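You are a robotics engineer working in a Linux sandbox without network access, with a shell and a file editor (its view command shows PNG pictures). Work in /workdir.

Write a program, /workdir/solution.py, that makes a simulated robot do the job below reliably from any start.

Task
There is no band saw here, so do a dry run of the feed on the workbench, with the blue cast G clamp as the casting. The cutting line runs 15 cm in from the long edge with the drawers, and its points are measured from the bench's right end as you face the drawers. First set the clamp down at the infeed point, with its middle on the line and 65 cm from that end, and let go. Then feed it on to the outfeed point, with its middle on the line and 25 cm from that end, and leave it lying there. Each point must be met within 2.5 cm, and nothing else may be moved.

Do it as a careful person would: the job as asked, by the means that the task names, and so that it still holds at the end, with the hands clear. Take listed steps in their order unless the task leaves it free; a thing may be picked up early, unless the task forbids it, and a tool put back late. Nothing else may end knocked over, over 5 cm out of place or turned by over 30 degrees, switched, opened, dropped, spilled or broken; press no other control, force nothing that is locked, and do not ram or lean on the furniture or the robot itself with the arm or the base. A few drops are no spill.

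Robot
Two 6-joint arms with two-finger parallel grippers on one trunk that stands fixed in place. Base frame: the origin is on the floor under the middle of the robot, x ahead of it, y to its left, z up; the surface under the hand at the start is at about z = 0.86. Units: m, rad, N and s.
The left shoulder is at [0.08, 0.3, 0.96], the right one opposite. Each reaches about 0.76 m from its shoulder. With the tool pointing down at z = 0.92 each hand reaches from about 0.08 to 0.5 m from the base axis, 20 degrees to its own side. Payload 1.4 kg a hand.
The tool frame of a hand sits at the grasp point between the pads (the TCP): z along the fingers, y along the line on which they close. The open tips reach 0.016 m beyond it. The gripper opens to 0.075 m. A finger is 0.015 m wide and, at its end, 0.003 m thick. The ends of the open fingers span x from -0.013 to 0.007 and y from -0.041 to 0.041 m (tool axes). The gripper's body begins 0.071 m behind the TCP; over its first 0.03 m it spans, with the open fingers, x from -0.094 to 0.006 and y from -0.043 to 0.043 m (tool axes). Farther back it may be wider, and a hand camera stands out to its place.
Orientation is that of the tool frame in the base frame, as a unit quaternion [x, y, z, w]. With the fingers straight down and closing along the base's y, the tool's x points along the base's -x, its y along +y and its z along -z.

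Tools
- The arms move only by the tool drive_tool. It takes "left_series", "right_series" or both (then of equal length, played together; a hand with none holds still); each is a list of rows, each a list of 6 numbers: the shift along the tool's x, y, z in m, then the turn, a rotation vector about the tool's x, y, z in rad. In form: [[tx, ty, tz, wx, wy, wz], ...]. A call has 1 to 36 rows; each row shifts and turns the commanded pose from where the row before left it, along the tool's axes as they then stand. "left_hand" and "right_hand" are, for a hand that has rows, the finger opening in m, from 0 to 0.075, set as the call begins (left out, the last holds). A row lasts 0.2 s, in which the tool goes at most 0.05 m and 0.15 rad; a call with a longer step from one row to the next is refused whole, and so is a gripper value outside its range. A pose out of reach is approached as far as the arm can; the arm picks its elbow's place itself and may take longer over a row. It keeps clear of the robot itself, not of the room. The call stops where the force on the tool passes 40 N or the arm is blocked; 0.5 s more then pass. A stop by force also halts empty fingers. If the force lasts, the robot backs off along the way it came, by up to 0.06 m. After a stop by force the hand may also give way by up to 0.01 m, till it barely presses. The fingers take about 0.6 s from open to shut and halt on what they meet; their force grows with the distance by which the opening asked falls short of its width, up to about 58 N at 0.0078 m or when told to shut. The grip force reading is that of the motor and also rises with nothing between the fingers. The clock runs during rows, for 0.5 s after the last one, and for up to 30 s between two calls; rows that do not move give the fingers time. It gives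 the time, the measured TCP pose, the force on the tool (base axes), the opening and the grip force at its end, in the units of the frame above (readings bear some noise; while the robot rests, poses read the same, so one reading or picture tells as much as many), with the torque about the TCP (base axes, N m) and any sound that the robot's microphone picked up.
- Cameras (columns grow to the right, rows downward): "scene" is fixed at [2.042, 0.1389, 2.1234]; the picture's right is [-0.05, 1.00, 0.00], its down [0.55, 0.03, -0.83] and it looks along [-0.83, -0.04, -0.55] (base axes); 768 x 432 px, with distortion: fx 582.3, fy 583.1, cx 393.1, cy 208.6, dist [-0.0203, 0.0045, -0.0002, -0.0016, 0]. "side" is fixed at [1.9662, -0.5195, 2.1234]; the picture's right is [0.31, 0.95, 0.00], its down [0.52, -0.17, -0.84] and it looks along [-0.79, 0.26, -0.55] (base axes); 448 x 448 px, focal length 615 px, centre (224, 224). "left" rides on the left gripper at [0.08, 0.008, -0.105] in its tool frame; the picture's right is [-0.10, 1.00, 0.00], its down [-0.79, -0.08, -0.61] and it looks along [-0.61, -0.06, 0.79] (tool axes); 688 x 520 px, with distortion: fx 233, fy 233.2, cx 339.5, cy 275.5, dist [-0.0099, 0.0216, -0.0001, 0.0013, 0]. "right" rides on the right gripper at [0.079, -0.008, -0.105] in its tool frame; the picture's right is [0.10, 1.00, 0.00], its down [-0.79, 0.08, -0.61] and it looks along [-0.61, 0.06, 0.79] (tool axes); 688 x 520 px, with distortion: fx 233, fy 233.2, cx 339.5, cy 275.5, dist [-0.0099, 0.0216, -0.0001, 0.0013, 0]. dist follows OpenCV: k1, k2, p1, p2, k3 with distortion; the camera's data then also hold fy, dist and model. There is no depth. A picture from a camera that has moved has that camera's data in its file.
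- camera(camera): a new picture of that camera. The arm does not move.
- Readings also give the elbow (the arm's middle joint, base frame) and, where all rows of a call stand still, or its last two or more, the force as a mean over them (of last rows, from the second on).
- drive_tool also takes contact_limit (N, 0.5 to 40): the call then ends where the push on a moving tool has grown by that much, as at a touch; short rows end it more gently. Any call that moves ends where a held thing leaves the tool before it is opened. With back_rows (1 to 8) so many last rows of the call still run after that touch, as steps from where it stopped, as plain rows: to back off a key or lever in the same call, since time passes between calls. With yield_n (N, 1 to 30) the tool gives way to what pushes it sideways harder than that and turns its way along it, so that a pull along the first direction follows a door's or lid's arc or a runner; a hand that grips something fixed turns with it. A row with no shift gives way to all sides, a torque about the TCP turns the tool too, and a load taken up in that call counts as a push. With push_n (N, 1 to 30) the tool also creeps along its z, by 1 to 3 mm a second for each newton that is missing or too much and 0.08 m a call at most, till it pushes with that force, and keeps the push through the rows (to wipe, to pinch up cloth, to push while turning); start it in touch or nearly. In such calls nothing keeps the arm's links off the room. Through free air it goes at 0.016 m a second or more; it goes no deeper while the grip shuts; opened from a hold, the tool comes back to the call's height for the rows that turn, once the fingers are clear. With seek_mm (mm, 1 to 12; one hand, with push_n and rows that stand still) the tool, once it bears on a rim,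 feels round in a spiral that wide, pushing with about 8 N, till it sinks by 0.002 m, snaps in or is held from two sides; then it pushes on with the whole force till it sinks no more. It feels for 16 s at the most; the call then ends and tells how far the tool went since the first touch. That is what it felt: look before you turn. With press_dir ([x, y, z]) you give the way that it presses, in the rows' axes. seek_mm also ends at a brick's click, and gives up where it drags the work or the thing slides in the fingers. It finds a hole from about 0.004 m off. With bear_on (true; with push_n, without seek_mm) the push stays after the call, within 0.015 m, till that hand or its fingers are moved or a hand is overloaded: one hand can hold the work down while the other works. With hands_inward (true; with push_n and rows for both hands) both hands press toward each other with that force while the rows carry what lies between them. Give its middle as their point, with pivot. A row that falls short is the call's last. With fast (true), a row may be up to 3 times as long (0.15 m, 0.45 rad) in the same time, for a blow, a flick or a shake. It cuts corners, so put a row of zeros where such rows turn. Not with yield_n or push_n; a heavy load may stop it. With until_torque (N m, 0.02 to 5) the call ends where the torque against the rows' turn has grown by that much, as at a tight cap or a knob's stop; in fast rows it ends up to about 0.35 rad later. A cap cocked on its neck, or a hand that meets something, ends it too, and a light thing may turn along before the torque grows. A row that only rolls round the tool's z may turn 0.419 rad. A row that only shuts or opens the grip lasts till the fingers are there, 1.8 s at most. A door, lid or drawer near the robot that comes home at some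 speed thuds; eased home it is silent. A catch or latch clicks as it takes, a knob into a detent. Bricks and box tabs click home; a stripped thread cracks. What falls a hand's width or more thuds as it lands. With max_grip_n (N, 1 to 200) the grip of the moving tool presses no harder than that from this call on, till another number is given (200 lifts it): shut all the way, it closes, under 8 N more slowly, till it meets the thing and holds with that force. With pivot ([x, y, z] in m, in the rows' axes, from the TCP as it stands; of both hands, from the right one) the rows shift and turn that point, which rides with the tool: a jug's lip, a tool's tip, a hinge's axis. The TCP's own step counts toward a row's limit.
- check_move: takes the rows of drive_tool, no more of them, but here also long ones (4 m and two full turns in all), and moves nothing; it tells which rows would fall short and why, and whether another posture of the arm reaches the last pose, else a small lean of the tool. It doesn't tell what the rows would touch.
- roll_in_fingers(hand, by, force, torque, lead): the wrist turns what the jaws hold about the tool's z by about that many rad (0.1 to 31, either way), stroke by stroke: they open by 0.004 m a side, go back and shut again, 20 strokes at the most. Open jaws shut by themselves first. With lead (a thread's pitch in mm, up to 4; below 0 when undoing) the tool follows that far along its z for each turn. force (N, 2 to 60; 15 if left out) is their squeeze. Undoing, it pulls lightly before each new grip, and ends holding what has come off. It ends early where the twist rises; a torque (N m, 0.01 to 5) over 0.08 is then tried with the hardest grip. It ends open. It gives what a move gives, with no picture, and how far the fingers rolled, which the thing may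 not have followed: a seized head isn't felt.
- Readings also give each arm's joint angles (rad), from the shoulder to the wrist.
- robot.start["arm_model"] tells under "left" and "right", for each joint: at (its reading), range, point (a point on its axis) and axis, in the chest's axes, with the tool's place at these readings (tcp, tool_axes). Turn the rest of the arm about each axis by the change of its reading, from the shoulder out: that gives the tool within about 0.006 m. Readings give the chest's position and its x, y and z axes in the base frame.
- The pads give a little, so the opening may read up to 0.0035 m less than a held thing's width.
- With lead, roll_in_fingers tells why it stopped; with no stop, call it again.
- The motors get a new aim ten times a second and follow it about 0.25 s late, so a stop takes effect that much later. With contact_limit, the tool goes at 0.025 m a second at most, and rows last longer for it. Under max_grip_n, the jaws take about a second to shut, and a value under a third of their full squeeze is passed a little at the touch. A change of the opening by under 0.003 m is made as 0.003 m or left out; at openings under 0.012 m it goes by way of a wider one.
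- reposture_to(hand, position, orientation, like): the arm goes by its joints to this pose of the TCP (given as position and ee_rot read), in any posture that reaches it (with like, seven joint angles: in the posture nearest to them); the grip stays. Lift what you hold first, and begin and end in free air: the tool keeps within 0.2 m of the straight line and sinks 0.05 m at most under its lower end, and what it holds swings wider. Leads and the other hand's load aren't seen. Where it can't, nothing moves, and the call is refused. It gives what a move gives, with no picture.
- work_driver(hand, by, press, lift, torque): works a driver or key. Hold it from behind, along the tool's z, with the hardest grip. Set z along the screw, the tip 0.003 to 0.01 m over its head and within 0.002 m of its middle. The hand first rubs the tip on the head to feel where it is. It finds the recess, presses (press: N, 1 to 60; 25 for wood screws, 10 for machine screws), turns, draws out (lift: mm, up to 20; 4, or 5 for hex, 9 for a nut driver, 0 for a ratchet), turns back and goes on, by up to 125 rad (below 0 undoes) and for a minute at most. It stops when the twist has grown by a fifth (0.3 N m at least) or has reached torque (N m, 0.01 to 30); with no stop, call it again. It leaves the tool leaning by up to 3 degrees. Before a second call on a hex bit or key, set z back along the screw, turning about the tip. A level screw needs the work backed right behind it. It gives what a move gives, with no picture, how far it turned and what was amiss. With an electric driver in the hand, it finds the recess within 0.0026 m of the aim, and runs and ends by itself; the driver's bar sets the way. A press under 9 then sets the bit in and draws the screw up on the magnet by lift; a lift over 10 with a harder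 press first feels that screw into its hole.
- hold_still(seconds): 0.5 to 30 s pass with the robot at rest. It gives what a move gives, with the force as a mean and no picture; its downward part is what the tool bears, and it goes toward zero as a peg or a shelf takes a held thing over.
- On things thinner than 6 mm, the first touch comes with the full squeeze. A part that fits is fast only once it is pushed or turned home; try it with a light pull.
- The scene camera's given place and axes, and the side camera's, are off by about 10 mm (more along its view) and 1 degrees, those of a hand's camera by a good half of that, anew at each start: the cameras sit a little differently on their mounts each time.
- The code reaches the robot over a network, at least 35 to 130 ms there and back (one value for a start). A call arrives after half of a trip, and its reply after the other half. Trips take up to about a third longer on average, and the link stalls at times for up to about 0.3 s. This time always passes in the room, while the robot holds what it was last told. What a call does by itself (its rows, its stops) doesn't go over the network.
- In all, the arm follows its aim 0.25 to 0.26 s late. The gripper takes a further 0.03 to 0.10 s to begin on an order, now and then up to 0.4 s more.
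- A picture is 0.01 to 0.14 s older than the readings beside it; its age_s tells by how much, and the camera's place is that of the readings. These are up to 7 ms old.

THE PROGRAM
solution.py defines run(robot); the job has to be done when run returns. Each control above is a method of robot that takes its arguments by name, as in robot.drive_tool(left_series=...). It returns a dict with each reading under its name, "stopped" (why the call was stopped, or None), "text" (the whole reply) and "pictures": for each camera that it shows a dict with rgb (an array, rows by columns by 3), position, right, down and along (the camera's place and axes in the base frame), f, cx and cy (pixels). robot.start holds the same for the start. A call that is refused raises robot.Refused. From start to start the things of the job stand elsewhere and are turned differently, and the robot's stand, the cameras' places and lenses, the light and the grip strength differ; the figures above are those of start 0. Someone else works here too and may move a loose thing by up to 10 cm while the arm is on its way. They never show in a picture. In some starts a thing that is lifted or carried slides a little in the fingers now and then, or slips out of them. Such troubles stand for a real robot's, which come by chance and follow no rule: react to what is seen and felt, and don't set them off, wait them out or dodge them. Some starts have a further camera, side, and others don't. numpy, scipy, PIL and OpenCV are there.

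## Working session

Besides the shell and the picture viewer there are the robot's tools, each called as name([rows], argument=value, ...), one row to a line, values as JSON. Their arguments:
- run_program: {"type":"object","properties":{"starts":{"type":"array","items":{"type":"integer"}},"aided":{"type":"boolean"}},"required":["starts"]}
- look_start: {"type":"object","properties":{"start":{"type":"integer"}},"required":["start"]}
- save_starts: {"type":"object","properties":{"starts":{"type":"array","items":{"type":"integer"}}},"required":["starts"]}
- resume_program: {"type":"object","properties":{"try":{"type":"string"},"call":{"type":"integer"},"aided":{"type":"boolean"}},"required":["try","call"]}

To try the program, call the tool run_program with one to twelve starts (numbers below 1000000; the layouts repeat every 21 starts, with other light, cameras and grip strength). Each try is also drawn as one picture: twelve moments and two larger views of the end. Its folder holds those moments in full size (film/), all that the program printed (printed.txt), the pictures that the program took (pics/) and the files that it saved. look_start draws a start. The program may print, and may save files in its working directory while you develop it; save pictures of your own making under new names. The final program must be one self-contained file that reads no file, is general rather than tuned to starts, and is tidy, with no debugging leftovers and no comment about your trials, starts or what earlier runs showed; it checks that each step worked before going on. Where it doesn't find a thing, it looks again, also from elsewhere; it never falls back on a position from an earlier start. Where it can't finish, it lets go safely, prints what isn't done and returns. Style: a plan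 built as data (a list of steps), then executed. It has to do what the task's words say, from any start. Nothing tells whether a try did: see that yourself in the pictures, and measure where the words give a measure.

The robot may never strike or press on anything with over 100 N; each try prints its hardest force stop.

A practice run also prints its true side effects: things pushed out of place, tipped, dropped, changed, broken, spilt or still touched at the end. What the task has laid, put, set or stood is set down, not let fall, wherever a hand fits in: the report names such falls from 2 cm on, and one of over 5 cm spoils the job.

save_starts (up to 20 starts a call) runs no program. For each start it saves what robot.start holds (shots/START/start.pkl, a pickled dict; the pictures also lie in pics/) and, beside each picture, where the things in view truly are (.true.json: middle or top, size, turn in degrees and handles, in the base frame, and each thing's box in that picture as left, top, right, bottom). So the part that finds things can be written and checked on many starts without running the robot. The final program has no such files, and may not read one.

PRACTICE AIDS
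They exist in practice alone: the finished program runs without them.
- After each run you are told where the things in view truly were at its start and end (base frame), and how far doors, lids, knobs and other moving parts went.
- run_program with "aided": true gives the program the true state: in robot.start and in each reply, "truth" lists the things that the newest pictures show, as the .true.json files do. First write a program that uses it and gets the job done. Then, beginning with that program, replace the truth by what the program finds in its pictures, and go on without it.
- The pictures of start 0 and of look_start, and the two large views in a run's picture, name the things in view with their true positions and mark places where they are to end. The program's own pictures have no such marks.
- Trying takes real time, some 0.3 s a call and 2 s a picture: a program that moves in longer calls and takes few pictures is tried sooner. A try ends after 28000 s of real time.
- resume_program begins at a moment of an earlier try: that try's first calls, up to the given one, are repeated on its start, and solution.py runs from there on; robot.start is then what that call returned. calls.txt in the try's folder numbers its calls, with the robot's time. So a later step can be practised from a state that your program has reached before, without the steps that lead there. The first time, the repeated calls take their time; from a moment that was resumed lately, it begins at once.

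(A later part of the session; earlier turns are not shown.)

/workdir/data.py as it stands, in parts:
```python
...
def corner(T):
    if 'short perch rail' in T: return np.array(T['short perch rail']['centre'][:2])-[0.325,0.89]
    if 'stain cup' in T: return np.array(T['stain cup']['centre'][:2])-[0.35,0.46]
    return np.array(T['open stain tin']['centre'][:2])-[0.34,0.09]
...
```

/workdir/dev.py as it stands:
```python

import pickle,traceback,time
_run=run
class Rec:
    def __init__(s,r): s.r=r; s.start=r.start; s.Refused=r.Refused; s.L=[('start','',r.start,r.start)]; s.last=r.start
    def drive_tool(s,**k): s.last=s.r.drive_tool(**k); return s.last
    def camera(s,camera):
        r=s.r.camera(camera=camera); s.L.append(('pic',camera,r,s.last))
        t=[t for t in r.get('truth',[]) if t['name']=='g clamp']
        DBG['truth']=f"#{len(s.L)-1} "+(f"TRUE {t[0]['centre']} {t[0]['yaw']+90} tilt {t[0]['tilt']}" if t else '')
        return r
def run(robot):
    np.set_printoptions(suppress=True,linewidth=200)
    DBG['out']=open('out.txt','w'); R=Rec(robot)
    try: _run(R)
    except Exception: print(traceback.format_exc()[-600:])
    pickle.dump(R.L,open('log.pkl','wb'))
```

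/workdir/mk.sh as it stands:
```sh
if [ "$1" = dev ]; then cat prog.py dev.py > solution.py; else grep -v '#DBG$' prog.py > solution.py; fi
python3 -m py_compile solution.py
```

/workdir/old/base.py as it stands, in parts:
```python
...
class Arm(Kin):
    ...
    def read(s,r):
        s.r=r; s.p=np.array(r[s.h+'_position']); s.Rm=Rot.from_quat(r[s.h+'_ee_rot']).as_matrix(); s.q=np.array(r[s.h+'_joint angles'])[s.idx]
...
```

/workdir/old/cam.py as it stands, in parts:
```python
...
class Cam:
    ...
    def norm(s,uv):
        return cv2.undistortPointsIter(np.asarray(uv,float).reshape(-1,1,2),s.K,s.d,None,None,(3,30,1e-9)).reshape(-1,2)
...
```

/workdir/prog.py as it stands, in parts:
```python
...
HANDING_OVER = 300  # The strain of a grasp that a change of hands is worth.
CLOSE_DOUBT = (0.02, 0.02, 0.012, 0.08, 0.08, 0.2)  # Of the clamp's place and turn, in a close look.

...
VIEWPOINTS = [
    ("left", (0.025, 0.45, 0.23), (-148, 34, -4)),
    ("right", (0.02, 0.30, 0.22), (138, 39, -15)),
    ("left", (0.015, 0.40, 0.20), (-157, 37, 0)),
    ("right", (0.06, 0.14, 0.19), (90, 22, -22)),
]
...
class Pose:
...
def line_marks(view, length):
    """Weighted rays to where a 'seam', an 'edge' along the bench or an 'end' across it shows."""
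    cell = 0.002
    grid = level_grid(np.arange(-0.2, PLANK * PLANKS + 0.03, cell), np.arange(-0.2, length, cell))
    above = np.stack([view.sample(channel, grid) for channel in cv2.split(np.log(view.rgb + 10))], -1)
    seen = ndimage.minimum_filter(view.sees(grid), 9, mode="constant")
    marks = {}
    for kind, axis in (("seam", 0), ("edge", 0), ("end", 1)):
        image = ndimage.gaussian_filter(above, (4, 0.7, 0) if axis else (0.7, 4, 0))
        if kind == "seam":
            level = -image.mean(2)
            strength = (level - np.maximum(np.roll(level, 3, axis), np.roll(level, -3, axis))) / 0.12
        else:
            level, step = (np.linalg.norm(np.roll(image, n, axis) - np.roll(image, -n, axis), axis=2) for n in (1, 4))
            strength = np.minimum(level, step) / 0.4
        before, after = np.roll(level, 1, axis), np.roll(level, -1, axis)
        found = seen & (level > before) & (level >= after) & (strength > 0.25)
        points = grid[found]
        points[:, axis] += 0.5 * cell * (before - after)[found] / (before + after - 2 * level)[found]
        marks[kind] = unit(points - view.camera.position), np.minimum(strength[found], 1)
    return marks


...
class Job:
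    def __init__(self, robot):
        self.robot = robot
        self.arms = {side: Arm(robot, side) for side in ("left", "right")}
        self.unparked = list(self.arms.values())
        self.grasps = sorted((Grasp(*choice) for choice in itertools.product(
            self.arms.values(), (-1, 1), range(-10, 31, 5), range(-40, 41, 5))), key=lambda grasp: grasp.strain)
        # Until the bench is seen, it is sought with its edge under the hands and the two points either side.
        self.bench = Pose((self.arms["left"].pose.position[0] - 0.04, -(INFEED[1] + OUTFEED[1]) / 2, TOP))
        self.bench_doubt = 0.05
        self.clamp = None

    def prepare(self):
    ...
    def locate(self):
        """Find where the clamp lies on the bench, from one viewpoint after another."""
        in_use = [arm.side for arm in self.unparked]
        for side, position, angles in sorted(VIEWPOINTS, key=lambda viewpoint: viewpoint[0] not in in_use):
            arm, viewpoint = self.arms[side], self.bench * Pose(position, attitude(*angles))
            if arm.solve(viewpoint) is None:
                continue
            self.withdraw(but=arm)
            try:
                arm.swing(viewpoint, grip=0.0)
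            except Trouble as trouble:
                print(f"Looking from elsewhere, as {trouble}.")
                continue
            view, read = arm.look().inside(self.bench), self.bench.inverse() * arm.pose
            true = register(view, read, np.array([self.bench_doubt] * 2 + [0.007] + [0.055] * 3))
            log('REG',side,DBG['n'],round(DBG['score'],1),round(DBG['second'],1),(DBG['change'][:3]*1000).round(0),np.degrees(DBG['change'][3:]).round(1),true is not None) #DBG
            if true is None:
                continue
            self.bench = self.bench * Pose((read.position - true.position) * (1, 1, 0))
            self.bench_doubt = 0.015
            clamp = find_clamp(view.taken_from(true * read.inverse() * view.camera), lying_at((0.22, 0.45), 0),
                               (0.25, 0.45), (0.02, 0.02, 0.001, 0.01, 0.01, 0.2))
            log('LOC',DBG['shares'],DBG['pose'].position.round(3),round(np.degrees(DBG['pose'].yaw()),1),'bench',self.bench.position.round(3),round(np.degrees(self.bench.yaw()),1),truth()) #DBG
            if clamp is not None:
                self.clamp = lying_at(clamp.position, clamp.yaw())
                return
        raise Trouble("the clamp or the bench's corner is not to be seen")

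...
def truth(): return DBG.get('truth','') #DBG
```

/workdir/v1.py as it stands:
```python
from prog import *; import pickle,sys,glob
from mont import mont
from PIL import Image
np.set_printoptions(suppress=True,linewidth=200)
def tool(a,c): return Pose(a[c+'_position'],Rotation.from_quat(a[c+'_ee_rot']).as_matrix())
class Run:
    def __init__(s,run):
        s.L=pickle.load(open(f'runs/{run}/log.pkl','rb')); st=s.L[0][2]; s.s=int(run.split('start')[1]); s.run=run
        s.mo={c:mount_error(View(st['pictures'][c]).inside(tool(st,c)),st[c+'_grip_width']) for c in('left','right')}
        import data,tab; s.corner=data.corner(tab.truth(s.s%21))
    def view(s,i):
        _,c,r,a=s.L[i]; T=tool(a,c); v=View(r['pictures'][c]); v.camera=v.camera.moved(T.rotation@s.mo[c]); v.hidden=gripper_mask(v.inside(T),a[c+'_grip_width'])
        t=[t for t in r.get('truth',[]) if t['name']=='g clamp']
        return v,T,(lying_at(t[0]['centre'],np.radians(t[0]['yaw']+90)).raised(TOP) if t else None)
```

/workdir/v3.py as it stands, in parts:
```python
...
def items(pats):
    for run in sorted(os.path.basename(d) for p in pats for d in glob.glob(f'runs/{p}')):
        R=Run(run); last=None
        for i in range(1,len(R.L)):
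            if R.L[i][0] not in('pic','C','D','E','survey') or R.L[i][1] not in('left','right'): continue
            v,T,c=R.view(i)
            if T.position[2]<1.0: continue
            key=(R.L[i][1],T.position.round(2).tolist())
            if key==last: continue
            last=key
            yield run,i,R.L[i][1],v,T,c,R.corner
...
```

```bash
cd /workdir && python3 - <<'E'
s=open('prog.py').read()
def rep(a,b):
    global s
    assert s.count(a)==1,a
    s=s.replace(a,b)
rep('''    marks = {}
    for kind, axis in (("seam", 0), ("edge", 0), ("end", 1)):
        image = ndimage.gaussian_filter(above, (4, 0.7, 0) if axis else (0.7, 4, 0))
        if kind == "seam":
            level = -image.mean(2)
            strength = (level - np.maximum(np.roll(level, 3, axis), np.roll(level, -3, axis))) / 0.12
        else:
            level, step = (np.linalg.norm(np.roll(image, n, axis) - np.roll(image, -n, axis), axis=2) for n in (1, 4))
            strength = np.minimum(level, step) / 0.4
''','''
    # For its brightness, the wood has a warmer colour than the floor, in the sun as in the shade.
    warmth = ndimage.gaussian_filter(above[..., 0] - above[..., 2] - 0.1 * above.mean(2), 3)
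    middle = (np.abs(grid[..., :2] - (0.2, 0.45)) < (0.1, 0.3)).all(2)
    wood = np.clip((warmth - np.median(warmth[middle]) + 0.13) / 0.08, 0, 1)

    marks = {}
    for kind, axis in (("seam", 0), ("edge", 0), ("end", 1)):
        image = ndimage.gaussian_filter(above, (4, 0.7, 0) if axis else (0.7, 4, 0))
        if kind == "seam":
            level, trust = -image.mean(2), 1
            strength = (level - np.maximum(np.roll(level, 3, axis), np.roll(level, -3, axis))) / 0.12
        else:
            level, step = (np.linalg.norm(np.roll(image, n, axis) - np.roll(image, -n, axis), axis=2) for n in (1, 4))
            strength = np.minimum(level, step) / 0.4
            trust = np.maximum(np.roll(wood, -7, axis) - np.roll(wood, 7, axis), 0.15)
''')
rep("np.minimum(strength[found], 1)","(np.minimum(strength, 1) * trust)[found]")
open('prog.py','w').write(s)
E
sed -i "s/,'survey')/,'survey','A','B')/" v3.py; OMP_NUM_THREADS=1 python3 v3.py '00[89]_*' '010_*'; cat u3.py
```

```text
126
left 82 [-0.7  2.3] [0.5 2.2] [1.9 5.3]
right 38 [-1.   0.5] [0.5 2.5] [2.8 7.3]
-- bad
008_start63 1 r [ 3. -8.] [-1.1 -2.2  0.8] [33, 15, 87, 116, 90, 66] 25.3 19.0 end (33, 13) NONE
008_start64 1 r [ 3. -3.] [ 1.2 -2.5 -1.6] [30, 13, 65, 127, 66, 75] 25.2 17.4 end (31, 8) NONE
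008_start71 1 r [-0. -0.] [0.8 1.2 1.3] [34, 28, 63, 150, 79, 81] 29.2 19.8 end (34, 11) NONE
008_start74 1 r [-2. -1.] [0.3 2.8 3.9] [34, 21, 92, 154, 119, 132] 29.0 19.2 end (35, 13) NONE
008_start81 1 r [-2. -1.] [-1.7  1.7  0.7] [30, 24, 121, 236, 177, 157] 34.6 29.0 end (31, 27) NONE
010_start120 6 r [-0.  5.] [ 4.7  2.  -0.4] [31, 3, 38, 49, 32, 37] 13.9 12.9 end (32, 26) NONE
-- comb margin
010_start120 6 r [-0.  5.] [ 4.7  2.  -0.4] [31, 3, 38, 49, 32, 37] 13.9 12.9 end (32, 26) NONE
008_start81 1 r [-2. -1.] [-1.7  1.7  0.7] [30, 24, 121, 236, 177, 157] 34.6 29.0 end (31, 27) NONE
008_start63 1 r [ 3. -8.] [-1.1 -2.2  0.8] [33, 15, 87, 116, 90, 66] 25.3 19.0 end (33, 13) NONE
008_start64 1 r [ 3. -3.] [ 1.2 -2.5 -1.6] [30, 13, 65, 127, 66, 75] 25.2 17.4 end (31, 8) NONE
010_start121 8 r [ 3. -3.] [-1.9 -1.5  1. ] [146, 119, 349, 204, 99, 8] 37.7 29.3 end (147, 29) 0.001 err [-1.  1.] b 0.38
009_start85 1 l [3. 7.] [-1.  -0.6  0.3] [158, 207, 295, 176, 68, 0] 40.9 32.4 end (158, 25) 0.003 err [-1. -4.] b 0.43
-- end margin
008_start81 1 r [-2. -1.] [-1.7  1.7  0.7] [30, 24, 121, 236, 177, 157] 34.6 29.0 end (31, 27) NONE
010_start120 6 r [-0.  5.] [ 4.7  2.  -0.4] [31, 3, 38, 49, 32, 37] 13.9 12.9 end (32, 26) NONE
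008_start63 1 r [ 3. -8.] [-1.1 -2.2  0.8] [33, 15, 87, 116, 90, 66] 25.3 19.0 end (33, 13) NONE
008_start74 1 r [-2. -1.] [0.3 2.8 3.9] [34, 21, 92, 154, 119, 132] 29.0 19.2 end (35, 13) NONE
008_start71 1 r [-0. -0.] [0.8 1.2 1.3] [34, 28, 63, 150, 79, 81] 29.2 19.8 end (34, 11) NONE
008_start64 1 r [ 3. -3.] [ 1.2 -2.5 -1.6] [30, 13, 65, 127, 66, 75] 25.2 17.4 end (31, 8) NONE
010_start121 18 l [4. 2.] [ 0.5  0.4 -0.7] [145, 244, 332, 225, 99, 5] 43.2 32.4 end (145, 36) 0.001 err [-0.  0.] b 0.39
010_start109 1 l [-1. -9.] [0.4 2.9 0.3] [161, 195, 272, 221, 104, 0] 37.8 27.0 end (162, 40) 0.001 err [-0. -1.] b 0.34
from u1 import *
E=[]
for d in data.shots():
    t=time.time(); v=View(d['pic']).inside(Pose([0.355,-0.45,TOP]))
    sp=plank_direction(line_marks(v,1.6),0.15,1/v.focus[0]); E.append(np.degrees(sp))
    if np.abs(E[-1]).max()>1.5: print(d['s'],d['cam'],E[-1].round(1),round(time.time()-t,1))
E=np.array(E);print(len(E),E.mean(0),E.std(0))
```

```bash
cd /workdir && python3 - <<'E'
s=open('prog.py').read()
def rep(a,b):
    global s
    assert s.count(a)==1,a
    s=s.replace(a,b)
rep('''    middle = (np.abs(grid[..., :2] - (0.2, 0.45)) < (0.1, 0.3)).all(2)
    wood = np.clip((warmth - np.median(warmth[middle]) + 0.13) / 0.08, 0, 1)
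''','''    middle = seen & (np.abs(grid[..., :2] - (0.2, 0.45)) < (0.12, 0.38)).all(2)
    wood = np.clip((warmth - np.median(warmth[middle] if middle.any() else warmth) + 0.13) / 0.08, 0, 1)
''')
rep('''        self.bench_doubt = 0.05
        self.clamp = None
''','''        self.bench_doubt = UNSEEN
        self.clamp = None
''')
rep('''            if true is None:
                continue
            self.bench = self.bench * Pose((read.position - true.position) * (1, 1, 0))
            self.bench_doubt = 0.015
''','''            self.bench_doubt = UNSEEN if true is None else SEEN
            if true is None:
                continue
            self.bench = self.bench * Pose((read.position - true.position) * (1, 1, 0))
''')
rep("in sorted(VIEWPOINTS, key=lambda viewpoint: viewpoint[0] not in in_use):","in 2 * sorted(VIEWPOINTS, key=lambda viewpoint: viewpoint[0] not in in_use):")
rep("CLOSE_DOUBT = (","UNSEEN, SEEN = 0.05, 0.015  # The doubt of the bench's place.\nCLOSE_DOUBT = (")
open('prog.py','w').write(s)
E
OMP_NUM_THREADS=1 python3 v3.py '00[6789]_*' '010_*' | cut -c1-170; OMP_NUM_THREADS=1 python3 u3.py
```

```text
186
left 82 [-0.7  2.3] [0.5 2.2] [1.9 5.3]
right 63 [-0.9  2. ] [1.1 3.3] [ 6. 11.]
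-- bad
006_start1 2 r [-38. -21.] [-3.   7.  -5.1] [245, 40, 51, 11, 13, 40] 28.5 27.5 end (245, 54) NONE
006_start1 16 r [-13.  10.] [ 1.5 -1.3 -1.7] [169, 36, 321, 46, 13, 39] 21.8 16.3 end (170, 35) NONE
006_start7 2 r [ 0. -7.] [-0.3 -1.7  2.9] [208, 123, 128, 108, 143, 120] 40.8 28.2 end (208, 38) inf err [160.  35.] b 0.45
006_start7 3 r [ 3. 10.] [-1.5 -5.7  3.7] [138, 15, 429, 193, 94, 0] 26.3 25.1 end (139, 29) NONE
006_start7 4 r [-9. 41.] [ 2.8 -2.9  5.4] [62, 17, 420, 40, 101, 61] 24.1 21.9 end (63, 27) NONE
006_start7 16 r [5. 3.] [-2.2 -4.2  2.8] [144, 32, 384, 187, 44, 45] 27.1 19.2 end (144, 37) NONE
006_start7 17 r [32. -9.] [ 0.9 -9.4  4.2] [57, 3, 366, 131, 11, 106] 21.8 18.7 end (58, 20) NONE
007_start42 2 r [ 1. -6.] [-0.7 -1.7  1.2] [207, 86, 104, 83, 121, 120] 36.3 20.9 end (207, 41) inf err [ 85. -33.] b 0.45
007_start42 3 r [ 4. -0.] [-1.9 -3.   1. ] [153, 37, 326, 230, 40, 44] 27.3 20.4 end (154, 27) NONE
007_start42 18 r [ 4. -0.] [-2.  -3.   0.9] [154, 33, 404, 237, 33, 43] 33.7 25.9 end (154, 21) NONE
007_start42 19 r [16. 38.] [ 3.5 -6.5  4.8] [65, 8, 401, 159, 20, 14] 21.5 20.7 end (66, 20) NONE
007_start44 2 r [-3.  3.] [-1.7  3.3  1.2] [190, 105, 98, 168, 107, 181] 41.4 25.6 end (191, 50) inf err [112.  78.] b 0.45
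007_start44 3 r [0. 6.] [0.3 1.1 2. ] [153, 35, 372, 236, 111, 0] 30.2 26.1 end (154, 49) NONE
007_start44 4 r [-47. -44.] [-2.5 -3.6  1.1] [49, 177, 36, 20, 166, 7] 29.8 28.5 end (50, 25) NONE
007_start44 16 r [ 1. -3.] [-0.7  2.5  0.9] [151, 33, 415, 222, 57, 32] 32.9 26.0 end (151, 34) NONE
007_start47 2 r [ 1. -5.] [-0.4 -2.4  0. ] [195, 115, 83, 151, 45, 14] 32.9 28.9 end (195, 32) inf err [ 58. -50.] b 0.45
007_start47 3 r [ 3. -2.] [-1.5 -2.7  0.5] [149, 1, 333, 164, 17, 29] 21.3 19.6 end (150, 27) NONE
007_start47 4 r [  2. -10.] [ 0.1 -3.3  0.2] [76, 23, 341, 58, 53, 35] 22.2 19.1 end (77, 21) NONE
007_start47 16 r [4. 0.] [-1.5 -2.9  0.2] [151, 3, 358, 139, 26, 37] 22.4 20.5 end (151, 26) NONE
007_start47 17 r [  3. -12.] [ 0.  -3.3  0.2] [72, 25, 343, 65, 52, 34] 20.9 20.1 end (73, 23) NONE
007_start48 2 r [-1.  1.] [ 0.5  1.3 -0.4] [198, 169, 115, 216, 127, 112] 43.9 29.9 end (198, 34) inf err [48. 30.] b 0.45
007_start50 2 r [ 1. -1.] [0.3 1.7 0.5] [236, 100, 67, 157, 48, 95] 33.7 22.6 end (237, 51) inf err [ 7. 85.] b 0.45
007_start50 3 r [3. 2.] [ 1.9 -1.2  2.4] [177, 36, 416, 146, 52, 3] 28.1 24.8 end (178, 20) NONE
007_start50 4 r [ 6. -8.] [0.3 1.5 1.8] [93, 37, 418, 99, 5, 37] 29.4 25.0 end (94, 31) NONE
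007_start50 16 r [-16.   4.] [1.  1.1 1.5] [178, 43, 414, 27, 95, 35] 29.2 23.6 end (179, 24) NONE
007_start50 17 r [  5. -12.] [0.3 1.  1.5] [86, 37, 408, 77, 5, 36] 27.2 25.4 end (86, 30) NONE
007_start52 2 r [ 7. -5.] [ 2.9 -3.2 -2.3] [218, 132, 120, 111, 82, 63] 36.2 26.3 end (218, 41) inf err [ 41. -51.] b 0.45
007_start52 3 r [3. 8.] [ 1.4 -4.4 -1.7] [148, 9, 416, 108, 56, 10] 25.5 20.2 end (148, 32) NONE
007_start52 16 r [ 1. 21.] [ 2.9 -5.9 -1. ] [152, 21, 387, 122, 18, 43] 24.9 18.8 end (152, 20) NONE
007_start52 17 r [12. 35.] [ 6.1 -4.4  0.9] [80, 13, 389, 173, 14, 5] 21.6 18.4 end (80, 17) NONE
007_start53 3 r [ 4. -2.] [ 0.1 -1.3  4.6] [161, 33, 438, 169, 30, 39] 30.6 24.0 end (162, 42) NONE
007_start53 16 r [4. 6.] [ 0.6 -2.6  4.8] [157, 34, 428, 162, 70, 7] 27.5 24.8 end (158, 34) NONE
007_start54 2 r [-3. -1.] [-0.9  3.1  2.4] [231, 84, 82, 129, 75, 95] 33.3 24.0 end (232, 47) inf err [144. 129.] b 0.45
007_start54 4 r [ 2. -6.] [-2.2  0.9  2.7] [94, 44, 399, 69, 4, 17] 29.4 24.2 end (94, 28) 0.001 err [-3.  8.] b 0.33
007_start54 19 r [ 1. -6.] [-2.3  0.8  2.6] [92, 46, 286, 77, 7, 19] 24.2 21.9 end (93, 26) 0.0 err [-1.  8.] b 0.65
007_start57 2 r [-2.  4.] [ 1.2  3.  -1.6] [232, 133, 100, 162, 72, 100] 38.6 24.6 end (232, 66) inf err [75.  0.] b 0.45
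007_start57 3 r [-5. -9.] [ 0.8  4.8 -2.2] [180, 22, 421, 2, 0, 0] 20.2 18.6 end (180, 37) NONE
007_start57 4 r [-18. -66.] [  0.6 -10.1  -0.8] [13, 186, 50, 400, 15, 47] 25.1 19.7 end (13, 12) NONE
007_start59 2 r [4. 1.] [ 1.4 -0.4 -1.9] [223, 88, 71, 132, 68, 85] 33.4 21.9 end (223, 54) inf err [ 99. -43.] b 0.45
008_start63 1 r [ 2. -8.] [-1.2 -2.1  0.7] [206, 66, 87, 116, 90, 66] 28.8 18.6 end (206, 33) inf err [ 85. -33.] b 0.45
008_start64 1 r [ 3. -2.] [ 1.4 -2.5 -1.4] [182, 93, 65, 128, 65, 75] 34.6 23.4 end (183, 35) inf err [ 6. 11.] b 0.45
008_start71 1 r [-0. -0.] [0.9 1.2 1.3] [211, 106, 63, 150, 79, 81] 35.3 22.6 end (211, 42) inf err [ 7. 85.] b 0.45
008_start74 1 r [-2. -1.] [0.4 2.8 4. ] [211, 132, 92, 154, 119, 132] 39.0 24.0 end (211, 49) inf err [-10.  90.] b 0.45
010_start120 6 r [ -2. -22.] [5.4 1.8 0.8] [133, 25, 41, 49, 32, 52] 16.8 14.8 end (133, 57) NONE
-- comb margin
006_start1 3 r [ 2. -4.] [ 0.6 -0.8 -2.1] [164, 50, 400, 111, 23, 37] 25.9 25.4 end (164, 29) 0.0 err [-1.  4.] b 0.44
007_start44 17 r [ 2. 10.] [-1.9  1.6  1.6] [95, 52, 418, 163, 42, 0] 30.6 30.0 end (96, 25) 0.0 err [ 0. -2.] b 0.39
007_start42 19 r [16. 38.] [ 3.5 -6.5  4.8] [65, 8, 401, 159, 20, 14] 21.5 20.7 end (66, 20) NONE
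007_start47 17 r [  3. -12.] [ 0.  -3.3  0.2] [72, 25, 343, 65, 52, 34] 20.9 20.1 end (73, 23) NONE
006_start1 2 r [-38. -21.] [-3.   7.  -5.1] [245, 40, 51, 11, 13, 40] 28.5 27.5 end (245, 54) NONE
006_start7 3 r [ 3. 10.] [-1.5 -5.7  3.7] [138, 15, 429, 193, 94, 0] 26.3 25.1 end (139, 29) NONE
-- end margin
007_start57 4 r [-18. -66.] [  0.6 -10.1  -0.8] [13, 186, 50, 400, 15, 47] 25.1 19.7 end (13, 12) NONE
007_start44 4 r [-47. -44.] [-2.5 -3.6  1.1] [49, 177, 36, 20, 166, 7] 29.8 28.5 end (50, 25) NONE
007_start53 17 r [ 3. -3.] [-0.6 -0.1  4.5] [62, 44, 416, 80, 15, 34] 28.5 24.2 end (63, 29) 0.005 err [-2.  3.] b 0.37
007_start53 4 r [ 4. -5.] [-0.7 -0.1  4.4] [66, 45, 407, 91, 21, 45] 23.1 21.8 end (66, 29) 0.009 err [-3.  6.] b 0.37
006_start7 4 r [-9. 41.] [ 2.8 -2.9  5.4] [62, 17, 420, 40, 101, 61] 24.1 21.9 end (63, 27) NONE
010_start120 6 r [ -2. -22.] [5.4 1.8 0.8] [133, 25, 41, 49, 32, 52] 16.8 14.8 end (133, 57) NONE
007_start50 17 r [  5. -12.] [0.3 1.  1.5] [86, 37, 408, 77, 5, 36] 27.2 25.4 end (86, 30) NONE
006_start7 17 r [32. -9.] [ 0.9 -9.4  4.2] [57, 3, 366, 131, 11, 106] 21.8 18.7 end (58, 20) NONE
11 scene [-1.6  0.   0.3] 0.8
20 scene [ 1.4  0.  -1.6] 0.8
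80 [ 0.03189316  0.         -0.03860751] [0.55809279 0.         0.51653979]
```

```bash
cd /workdir && sed -i "s/,'survey','A','B')/)/" v3.py && sh mk.sh dev && cat > score.py <<'E'
# true infeed / outfeed errors from dev logs
import sys,glob,re,pickle,numpy as np,data,tab
for d in sorted(sum((glob.glob(f'runs/{p}') for p in sys.argv[1:]),[])):
    s=int(d.split('start')[1]); c0=data.corner(tab.truth(s%21)); L=open(d+'/out.txt').read().split('\n')
    P=[];E=[]
    for l in L:
        m=re.match(r'LOC (\[.*?\]) \[(.*?)\].*TRUE \[(.*?)\] (\S+)',l)
        if m and min(eval(m[1].replace('inf','9')))<0.05:
            t=np.array(eval(m[3]))[:2]-c0; P.append((t,float(m[4]))); E.append(np.array(m[2].split(),float)[:2]-t)
    near=lambda g:[round(1000*np.linalg.norm(t-g)) for t,_ in P if np.linalg.norm(t-g)<0.03]
    F=max(np.linalg.norm(eval(re.search(r'F (\[.*?\])',l)[1])) for l in L if ' F [' in l)
    M=[np.linalg.norm(np.array(l[6:-1].split(),float)) for l in L if l.startswith('MISS')]
    print(d[5:],'in',near((0.15,0.65)),'out',near((0.15,0.25)),'locerr',round(1000*np.linalg.norm(E,axis=1).max()),'amax',round(max(t[0] for t,_ in P),2),'yaw',max(abs(y) for _,y in P),'F',round(F),'miss',round(max(M,default=0)),'legs',sum(l.startswith('LEG') for l in L),'regfail',sum(l.startswith('REG') and l.endswith('False') for l in L),'stops',sum('stopped' in l or 'short' in l for l in L))
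E
python3 score.py '009_*' '010_*'
```

```text
009_start85 in [7] out [5] locerr 4 amax 0.21 yaw 6.0 F 16 miss 5 legs 3 regfail 0 stops 0
009_start86 in [14, 5] out [5] locerr 11 amax 0.15 yaw 5.0 F 16 miss 4 legs 6 regfail 0 stops 1
009_start95 in [14] out [1] locerr 4 amax 0.23 yaw 4.0 F 17 miss 5 legs 4 regfail 0 stops 0
010_start105 in [] out [] locerr 5 amax 0.16 yaw 3.0 F 12 miss 4 legs 10 regfail 0 stops 1
010_start106 in [9, 5] out [4] locerr 5 amax 0.21 yaw 20.0 F 14 miss 6 legs 5 regfail 0 stops 0
010_start107 in [4] out [4] locerr 4 amax 0.15 yaw 6.0 F 14 miss 3 legs 4 regfail 0 stops 0
010_start108 in [6] out [3] locerr 4 amax 0.17 yaw 3.0 F 16 miss 2 legs 5 regfail 0 stops 0
010_start109 in [4] out [6] locerr 2 amax 0.17 yaw 4.0 F 17 miss 2 legs 4 regfail 0 stops 0
010_start113 in [5] out [1] locerr 4 amax 0.26 yaw 10.0 F 18 miss 3 legs 4 regfail 0 stops 0
010_start116 in [10] out [3] locerr 4 amax 0.23 yaw 5.0 F 16 miss 3 legs 4 regfail 0 stops 0
010_start119 in [5] out [6] locerr 3 amax 0.2 yaw 4.0 F 17 miss 2 legs 6 regfail 0 stops 3
010_start120 in [] out [] locerr 170 amax 0.15 yaw 0.0 F 16 miss 1 legs 1 regfail 1 stops 0
010_start121 in [3] out [1] locerr 3 amax 0.26 yaw 9.0 F 15 miss 4 legs 5 regfail 0 stops 0
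010_start122 in [4] out [1] locerr 4 amax 0.15 yaw 5.0 F 16 miss 3 legs 3 regfail 0 stops 0
010_start124 in [5] out [4] locerr 4 amax 0.17 yaw 5.0 F 16 miss 6 legs 4 regfail 0 stops 0
```

run_program(starts=[120,105,131,132,133,135,136,138,139,144,146,127], aided=true)

```text
start 120: the program ran to its end; ended at 101 s after 63 calls; force stops 0; side effects: none; picture: runs/011_start120/film.png
truly, at the start (base frame, m): g clamp middle [0.555, 0.02, 0.873], turned -90.0 degrees; middle bench drawer middle [0.616, 0.37, 0.73], slid to 0.0 (shut 0.0, open 0.33); right bench drawer middle [0.616, -0.09, 0.73], slid to 0.0 (shut 0.0, open 0.33); open stain tin middle [0.75, -0.34, 0.918], turned -90.0 degrees; wire brush middle [0.71, -0.16, 0.719], turned -90.0 degrees; short perch rail middle [0.735, 0.46, 0.879], turned -89.0 degrees; box of wood screws middle [0.69, 0.03, 0.725], turned -90.0 degrees
truly, at the end (base frame, m): g clamp middle [0.562, -0.178, 0.873], turned -94.0 degrees; middle bench drawer middle [0.616, 0.37, 0.73], slid to 0.0 (shut 0.0, open 0.33)
truly, parts that move: middle bench drawer slides from 0 (shut) to 330 (open) mm: 0 at the start, 0 to 0 on the way, 0 at the end; right bench drawer slides from 0 (shut) to 330 (open) mm: 0 at the start, 0 to 0 on the way, 0 at the end
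Done: find the bench and the clamp.
The clamp lies 8 mm from the point.
Done: set the clamp down at the infeed point and let go.
The clamp lies 5 mm from the point.
Done: feed the clamp on to the outfeed point.
Done: take the hands clear.

start 105: the program ran to its end; ended at 102 s after 72 calls; force stops 0; side effects: none; picture: runs/011_start105/film.png
truly, at the start (base frame, m): g clamp middle [0.445, 0.103, 0.873], turned -90.0 degrees; workbench top [0.695, 0.42, 0.86], turned -90.0 degrees; middle bench drawer middle [0.516, 0.42, 0.73], slid to 0.0 (shut 0.0, open 0.33); open stain tin middle [0.65, -0.29, 0.918], turned -90.0 degrees; short perch rail middle [0.635, 0.51, 0.879], turned -89.0 degrees; right bench drawer middle [0.516, -0.04, 0.73], slid to 0.0 (shut 0.0, open 0.33); stain cup middle [0.66, 0.08, 0.896], turned -90.0 degrees; red brush middle [0.75, 0.28, 0.865], turned -86.0 degrees; stirring stick middle [0.755, -0.105, 0.862], turned 0.0 degrees; wide paint brush middle [0.815, 0.27, 0.868], turned -87.0 degrees; sanding block middle [0.785, 0.52, 0.875], turned -96.0 degrees
truly, at the end (base frame, m): g clamp middle [0.462, -0.134, 0.873], turned -90.0 degrees; workbench top [0.695, 0.42, 0.86], turned -90.0 degrees; middle bench drawer middle [0.516, 0.42, 0.73], slid to 0.0 (shut 0.0, open 0.33); short perch rail middle [0.635, 0.51, 0.879], turned -89.0 degrees
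truly, parts that move: middle bench drawer slides from 0 (shut) to 330 (open) mm: 0 at the start, 0 to 0 on the way, 0 at the end; right bench drawer slides from 0 (shut) to 330 (open) mm: 0 at the start, 0 to 0 on the way, 0 at the end
Done: find the bench and the clamp.
Looking again, as the clamp is not where it was.
The clamp lies 4 mm from the point.
Done: set the clamp down at the infeed point and let go.
The clamp lies 5 mm from the point.
Done: feed the clamp on to the outfeed point.
Done: take the hands clear.

start 131: the program ran to its end; ended at 145 s after 93 calls; force stops 0; side effects: none; picture: runs/011_start131/film.png
truly, at the start (base frame, m): g clamp middle [0.522, 0.07, 0.873], turned -90.0 degrees; middle bench drawer middle [0.566, 0.37, 0.73], slid to 0.0 (shut 0.0, open 0.33); open stain tin middle [0.7, -0.34, 0.918], turned -90.0 degrees; right bench drawer middle [0.566, -0.09, 0.73], slid to 0.0 (shut 0.0, open 0.33); short perch rail middle [0.685, 0.46, 0.879], turned -89.0 degrees; stain cup middle [0.71, 0.03, 0.896], turned -90.0 degrees; red brush middle [0.8, 0.23, 0.865], turned -86.0 degrees; stirring stick middle [0.805, -0.155, 0.862], turned 0.0 degrees
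truly, at the end (base frame, m): g clamp middle [0.509, -0.188, 0.873], turned -92.0 degrees; middle bench drawer middle [0.566, 0.37, 0.73], slid to 0.0 (shut 0.0, open 0.33); short perch rail middle [0.685, 0.46, 0.879], turned -89.0 degrees
truly, parts that move: middle bench drawer slides from 0 (shut) to 330 (open) mm: 0 at the start, 0 to 0 on the way, 0 at the end; right bench drawer slides from 0 (shut) to 330 (open) mm: 0 at the start, 0 to 0 on the way, 0 at the end
Done: find the bench and the clamp.
The clamp lies 3 mm from the point.
Done: set the clamp down at the infeed point and let go.
Looking again, as the clamp is not where it was.
The clamp was moved off its starting point; putting it back.
The clamp lies 1 mm from the point.
The clamp lies 9 mm from the point.
Done: feed the clamp on to the outfeed point.
Done: take the hands clear.

start 132: the program ran to its end; ended at 158 s after 103 calls; force stops 0; side effects: none; picture: runs/011_start132/film.png
truly, at the start (base frame, m): g clamp middle [0.532, -0.06, 0.873], turned -90.0 degrees; middle bench drawer middle [0.566, 0.32, 0.73], slid to 0.0 (shut 0.0, open 0.33); right bench drawer middle [0.566, -0.14, 0.73], slid to 0.0 (shut 0.0, open 0.33); short perch rail middle [0.685, 0.41, 0.879], turned -89.0 degrees; open stain tin middle [0.7, -0.39, 0.918], turned -90.0 degrees; box of wood screws middle [0.64, -0.02, 0.725], turned -90.0 degrees; stirring stick middle [0.805, -0.205, 0.862], turned 0.0 degrees; stain cup middle [0.71, -0.02, 0.896], turned -90.0 degrees; red brush middle [0.8, 0.18, 0.865], turned -86.0 degrees
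truly, at the end (base frame, m): g clamp middle [0.511, -0.227, 0.873], turned -90.0 degrees; middle bench drawer middle [0.566, 0.32, 0.73], slid to 0.0 (shut 0.0, open 0.33); short perch rail middle [0.685, 0.41, 0.879], turned -89.0 degrees; open stain tin middle [0.7, -0.39, 0.918], turned -90.0 degrees
truly, parts that move: middle bench drawer slides from 0 (shut) to 330 (open) mm: 0 at the start, 0 to 0 on the way, 0 at the end; right bench drawer slides from 0 (shut) to 330 (open) mm: 0 at the start, 0 to 0 on the way, 0 at the end
Done: find the bench and the clamp.
Looking again, as stopped in row 5 (left hand): the held thing left the tool; the commanded pose is now the measured one.
The clamp lies 2 mm from the point.
Done: set the clamp down at the infeed point and let go.
The clamp lies 6 mm from the point.
Done: feed the clamp on to the outfeed point.
Done: take the hands clear.

start 133: the program ran to its end; ended at 119 s after 84 calls; force stops 0; side effects: none; picture: runs/011_start133/film.png
truly, at the start (base frame, m): g clamp middle [0.37, -0.015, 0.873], turned -90.0 degrees; workbench top [0.695, 0.37, 0.86], turned -90.0 degrees; middle bench drawer middle [0.516, 0.37, 0.73], slid to 0.0 (shut 0.0, open 0.33); open stain tin middle [0.65, -0.34, 0.918], turned -90.0 degrees; short perch rail middle [0.635, 0.46, 0.879], turned -89.0 degrees; right bench drawer middle [0.516, -0.09, 0.73], slid to 0.0 (shut 0.0, open 0.33); red brush middle [0.75, 0.23, 0.865], turned -86.0 degrees; stain cup middle [0.66, 0.03, 0.896], turned -90.0 degrees; stirring stick middle [0.755, -0.155, 0.862], turned 0.0 degrees; sanding block middle [0.785, 0.47, 0.875], turned -96.0 degrees; wide paint brush middle [0.815, 0.22, 0.868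], turned -87.0 degrees
truly, at the end (base frame, m): g clamp middle [0.472, -0.186, 0.873], turned -91.0 degrees; workbench top [0.695, 0.37, 0.86], turned -90.0 degrees; short perch rail middle [0.635, 0.46, 0.879], turned -89.0 degrees; middle bench drawer middle [0.516, 0.37, 0.73], slid to 0.0 (shut 0.0, open 0.33); open stain tin middle [0.65, -0.34, 0.918], turned -90.0 degrees
truly, parts that move: middle bench drawer slides from 0 (shut) to 330 (open) mm: 0 at the start, 0 to 0 on the way, 0 at the end; right bench drawer slides from 0 (shut) to 330 (open) mm: 0 at the start, 0 to 0 on the way, 0 at the end
Done: find the bench and the clamp.
The clamp lies 4 mm from the point.
Done: set the clamp down at the infeed point and let go.
The clamp lies 11 mm from the point.
Done: feed the clamp on to the outfeed point.
Done: take the hands clear.

start 135: the program ran to its end; ended at 98 s after 63 calls; force stops 0; side effects: none; picture: runs/011_start135/film.png
truly, at the start (base frame, m): g clamp middle [0.454, -0.014, 0.873], turned -90.0 degrees; middle bench drawer middle [0.566, 0.37, 0.73], slid to 0.0 (shut 0.0, open 0.33); open stain tin middle [0.7, -0.34, 0.918], turned -90.0 degrees; right bench drawer middle [0.566, -0.09, 0.73], slid to 0.0 (shut 0.0, open 0.33); short perch rail middle [0.685, 0.46, 0.879], turned -89.0 degrees; red brush middle [0.8, 0.23, 0.865], turned -86.0 degrees; stain cup middle [0.71, 0.03, 0.896], turned -90.0 degrees; stirring stick middle [0.805, -0.155, 0.862], turned 0.0 degrees
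truly, at the end (base frame, m): g clamp middle [0.512, -0.182, 0.873], turned -91.0 degrees; middle bench drawer middle [0.566, 0.37, 0.73], slid to 0.0 (shut 0.0, open 0.33); short perch rail middle [0.685, 0.46, 0.879], turned -89.0 degrees
truly, parts that move: middle bench drawer slides from 0 (shut) to 330 (open) mm: 0 at the start, 0 to 0 on the way, 0 at the end; right bench drawer slides from 0 (shut) to 330 (open) mm: 0 at the start, 0 to 0 on the way, 0 at the end
Done: find the bench and the clamp.
The clamp lies 5 mm from the point.
Done: set the clamp down at the infeed point and let go.
The clamp lies 1 mm from the point.
Done: feed the clamp on to the outfeed point.
Done: take the hands clear.

start 136: the program ran to its end; ended at 134 s after 88 calls; force stops 0; side effects: none; picture: runs/011_start136/film.png
truly, at the start (base frame, m): g clamp middle [0.489, 0.071, 0.873], turned -90.0 degrees; middle bench drawer middle [0.516, 0.37, 0.73], slid to 0.0 (shut 0.0, open 0.33); open stain tin middle [0.65, -0.34, 0.918], turned -90.0 degrees; short perch rail middle [0.635, 0.46, 0.879], turned -89.0 degrees; right bench drawer middle [0.516, -0.09, 0.73], slid to 0.0 (shut 0.0, open 0.33); wire brush middle [0.61, -0.16, 0.719], turned -90.0 degrees; red brush middle [0.75, 0.23, 0.865], turned -86.0 degrees; box of wood screws middle [0.59, 0.03, 0.725], turned -90.0 degrees; stain cup middle [0.66, 0.03, 0.896], turned -90.0 degrees; stirring stick middle [0.755, -0.155, 0.862], turned 0.0 degrees; sanding block middle [0.785, 0.47, 0.875], turned -96.0 degrees; wide paint brush middle [0.815, 0.22, 0.868], turned -87.0 degrees
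truly, at the end (base frame, m): g clamp middle [0.466, -0.186, 0.873], turned -91.0 degrees; middle bench drawer middle [0.516, 0.37, 0.73], slid to 0.0 (shut 0.0, open 0.33); short perch rail middle [0.635, 0.46, 0.879], turned -89.0 degrees; open stain tin middle [0.65, -0.34, 0.918], turned -90.0 degrees
truly, parts that move: middle bench drawer slides from 0 (shut) to 330 (open) mm: 0 at the start, 0 to 0 on the way, 0 at the end; right bench drawer slides from 0 (shut) to 330 (open) mm: 0 at the start, 0 to 0 on the way, 0 at the end
Done: find the bench and the clamp.
The clamp lies 6 mm from the point.
Done: set the clamp down at the infeed point and let go.
Looking again, as the clamp is not where it was.
The clamp was moved off its starting point; putting it back.
The clamp lies 3 mm from the point.
The clamp lies 8 mm from the point.
Done: feed the clamp on to the outfeed point.
Done: take the hands clear.

start 138: the program ran to its end; ended at 132 s after 89 calls; force stops 0; side effects: none; picture: runs/011_start138/film.png
truly, at the start (base frame, m): g clamp middle [0.386, -0.059, 0.873], turned -90.0 degrees; workbench top [0.695, 0.42, 0.86], turned -90.0 degrees; middle bench drawer middle [0.516, 0.42, 0.73], slid to 0.0 (shut 0.0, open 0.33); open stain tin middle [0.65, -0.29, 0.918], turned -90.0 degrees; short perch rail middle [0.635, 0.51, 0.879], turned -89.0 degrees; right bench drawer middle [0.516, -0.04, 0.73], slid to 0.0 (shut 0.0, open 0.33); stain cup middle [0.66, 0.08, 0.896], turned -90.0 degrees; red brush middle [0.75, 0.28, 0.865], turned -86.0 degrees; stirring stick middle [0.755, -0.105, 0.862], turned 0.0 degrees; wide paint brush middle [0.815, 0.27, 0.868], turned -87.0 degrees; sanding block middle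 [0.785, 0.52, 0.875], turned -96.0 degrees
truly, at the end (base frame, m): g clamp middle [0.459, -0.128, 0.873], turned -90.0 degrees; workbench top [0.695, 0.42, 0.86], turned -90.0 degrees; middle bench drawer middle [0.516, 0.42, 0.73], slid to 0.0 (shut 0.0, open 0.33); short perch rail middle [0.635, 0.51, 0.879], turned -89.0 degrees; open stain tin middle [0.65, -0.29, 0.918], turned -90.0 degrees
truly, parts that move: middle bench drawer slides from 0 (shut) to 330 (open) mm: 0 at the start, 0 to 0 on the way, 0 at the end; right bench drawer slides from 0 (shut) to 330 (open) mm: 0 at the start, 0 to 0 on the way, 0 at the end
Done: find the bench and the clamp.
The clamp lies 2 mm from the point.
Done: set the clamp down at the infeed point and let go.
The clamp lies 4 mm from the point.
Done: feed the clamp on to the outfeed point.
Done: take the hands clear.

start 139: the program ran to its end; ended at 106 s after 65 calls; force stops 0; side effects: none; picture: runs/011_start139/film.png
truly, at the start (base frame, m): g clamp middle [0.5, 0.009, 0.873], turned -90.0 degrees; workbench top [0.745, 0.37, 0.86], turned -90.0 degrees; middle bench drawer middle [0.566, 0.37, 0.73], slid to 0.0 (shut 0.0, open 0.33); open stain tin middle [0.7, -0.34, 0.918], turned -90.0 degrees; right bench drawer middle [0.566, -0.09, 0.73], slid to 0.0 (shut 0.0, open 0.33); wire brush middle [0.66, -0.16, 0.719], turned -90.0 degrees; short perch rail middle [0.685, 0.46, 0.879], turned -89.0 degrees; box of wood screws middle [0.64, 0.03, 0.725], turned -90.0 degrees; red brush middle [0.8, 0.23, 0.865], turned -86.0 degrees; stain cup middle [0.71, 0.03, 0.896], turned -90.0 degrees; stirring stick middle [0.805, -0.155, 0.862], turned 0.0 degrees
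truly, at the end (base frame, m): g clamp middle [0.507, -0.179, 0.873], turned -90.0 degrees; workbench top [0.745, 0.37, 0.86], turned -90.0 degrees; middle bench drawer middle [0.566, 0.37, 0.73], slid to 0.0 (shut 0.0, open 0.33); short perch rail middle [0.685, 0.46, 0.879], turned -89.0 degrees
truly, parts that move: middle bench drawer slides from 0 (shut) to 330 (open) mm: 0 at the start, 0 to 0 on the way, 0 at the end; right bench drawer slides from 0 (shut) to 330 (open) mm: 0 at the start, 0 to 0 on the way, 0 at the end
Done: find the bench and the clamp.
The clamp lies 3 mm from the point.
Done: set the clamp down at the infeed point and let go.
The clamp lies 6 mm from the point.
Done: feed the clamp on to the outfeed point.
Done: take the hands clear.

start 144: the program ran to its end; ended at 146 s after 90 calls; force stops 0; side effects: none; picture: runs/011_start144/film.png
truly, at the start (base frame, m): g clamp middle [0.494, -0.191, 0.873], turned -90.0 degrees; workbench top [0.695, 0.32, 0.86], turned -90.0 degrees; middle bench drawer middle [0.516, 0.32, 0.73], slid to 0.0 (shut 0.0, open 0.33); right bench drawer middle [0.516, -0.14, 0.73], slid to 0.0 (shut 0.0, open 0.33); short perch rail middle [0.635, 0.41, 0.879], turned -89.0 degrees; open stain tin middle [0.65, -0.39, 0.918], turned -90.0 degrees; stirring stick middle [0.755, -0.205, 0.862], turned 0.0 degrees; red brush middle [0.75, 0.18, 0.865], turned -86.0 degrees; stain cup middle [0.66, -0.02, 0.896], turned -90.0 degrees; sanding block middle [0.785, 0.42, 0.875], turned -96.0 degrees; wide paint brush middle [0.815, 0.17, 0.868], turned -87.0 degrees
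truly, at the end (base frame, m): g clamp middle [0.462, -0.227, 0.873], turned -89.0 degrees; workbench top [0.695, 0.32, 0.86], turned -90.0 degrees; short perch rail middle [0.635, 0.41, 0.879], turned -89.0 degrees; middle bench drawer middle [0.516, 0.32, 0.73], slid to 0.0 (shut 0.0, open 0.33); open stain tin middle [0.65, -0.39, 0.918], turned -90.0 degrees
truly, parts that move: middle bench drawer slides from 0 (shut) to 330 (open) mm: 0 at the start, 0 to 0 on the way, 0 at the end; right bench drawer slides from 0 (shut) to 330 (open) mm: 0 at the start, 0 to 0 on the way, 0 at the end
Done: find the bench and the clamp.
Looking again, as the clamp is not where it was.
The clamp lies 1 mm from the point.
Done: set the clamp down at the infeed point and let go.
The clamp lies 4 mm from the point.
Done: feed the clamp on to the outfeed point.
Done: take the hands clear.

start 146: the program ran to its end; ended at 104 s after 66 calls; force stops 0; side effects: none; picture: runs/011_start146/film.png
truly, at the start (base frame, m): g clamp middle [0.523, -0.002, 0.873], turned -90.0 degrees; middle bench drawer middle [0.566, 0.37, 0.73], slid to 0.0 (shut 0.0, open 0.33); open stain tin middle [0.7, -0.34, 0.918], turned -90.0 degrees; right bench drawer middle [0.566, -0.09, 0.73], slid to 0.0 (shut 0.0, open 0.33); short perch rail middle [0.685, 0.46, 0.879], turned -89.0 degrees; stain cup middle [0.71, 0.03, 0.896], turned -90.0 degrees; red brush middle [0.8, 0.23, 0.865], turned -86.0 degrees; stirring stick middle [0.805, -0.155, 0.862], turned 0.0 degrees
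truly, at the end (base frame, m): g clamp middle [0.509, -0.173, 0.873], turned -92.0 degrees; middle bench drawer middle [0.566, 0.37, 0.73], slid to 0.0 (shut 0.0, open 0.33); short perch rail middle [0.685, 0.46, 0.879], turned -89.0 degrees
truly, parts that move: middle bench drawer slides from 0 (shut) to 330 (open) mm: 0 at the start, 0 to 0 on the way, 0 at the end; right bench drawer slides from 0 (shut) to 330 (open) mm: 0 at the start, 0 to 0 on the way, 0 at the end
Done: find the bench and the clamp.
The clamp lies 9 mm from the point.
Done: set the clamp down at the infeed point and let go.
The clamp lies 9 mm from the point.
Done: feed the clamp on to the outfeed point.
Done: take the hands clear.

start 127: the program ran to its end; ended at 124 s after 73 calls; force stops 0; side effects: none; picture: runs/011_start127/film.png
truly, at the start (base frame, m): g clamp middle [0.624, 0.059, 0.873], turned -90.0 degrees; workbench top [0.795, 0.42, 0.86], turned -90.0 degrees; middle bench drawer middle [0.616, 0.42, 0.73], slid to 0.0 (shut 0.0, open 0.33); open stain tin middle [0.75, -0.29, 0.918], turned -90.0 degrees; right bench drawer middle [0.616, -0.04, 0.73], slid to 0.0 (shut 0.0, open 0.33); short perch rail middle [0.735, 0.51, 0.879], turned -89.0 degrees; stain cup middle [0.76, 0.08, 0.896], turned -90.0 degrees
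truly, at the end (base frame, m): g clamp middle [0.561, -0.136, 0.873], turned -94.0 degrees; workbench top [0.795, 0.42, 0.86], turned -90.0 degrees; middle bench drawer middle [0.616, 0.42, 0.73], slid to 0.0 (shut 0.0, open 0.33)
truly, parts that move: middle bench drawer slides from 0 (shut) to 330 (open) mm: 0 at the start, 0 to 0 on the way, 0 at the end; right bench drawer slides from 0 (shut) to 330 (open) mm: 0 at the start, 0 to 0 on the way, 0 at the end
Done: find the bench and the clamp.
Looking again, as the clamp is not where it was.
The clamp lies 5 mm from the point.
Done: set the clamp down at the infeed point and let go.
The clamp lies 5 mm from the point.
Done: feed the clamp on to the outfeed point.
Done: take the hands clear.
```

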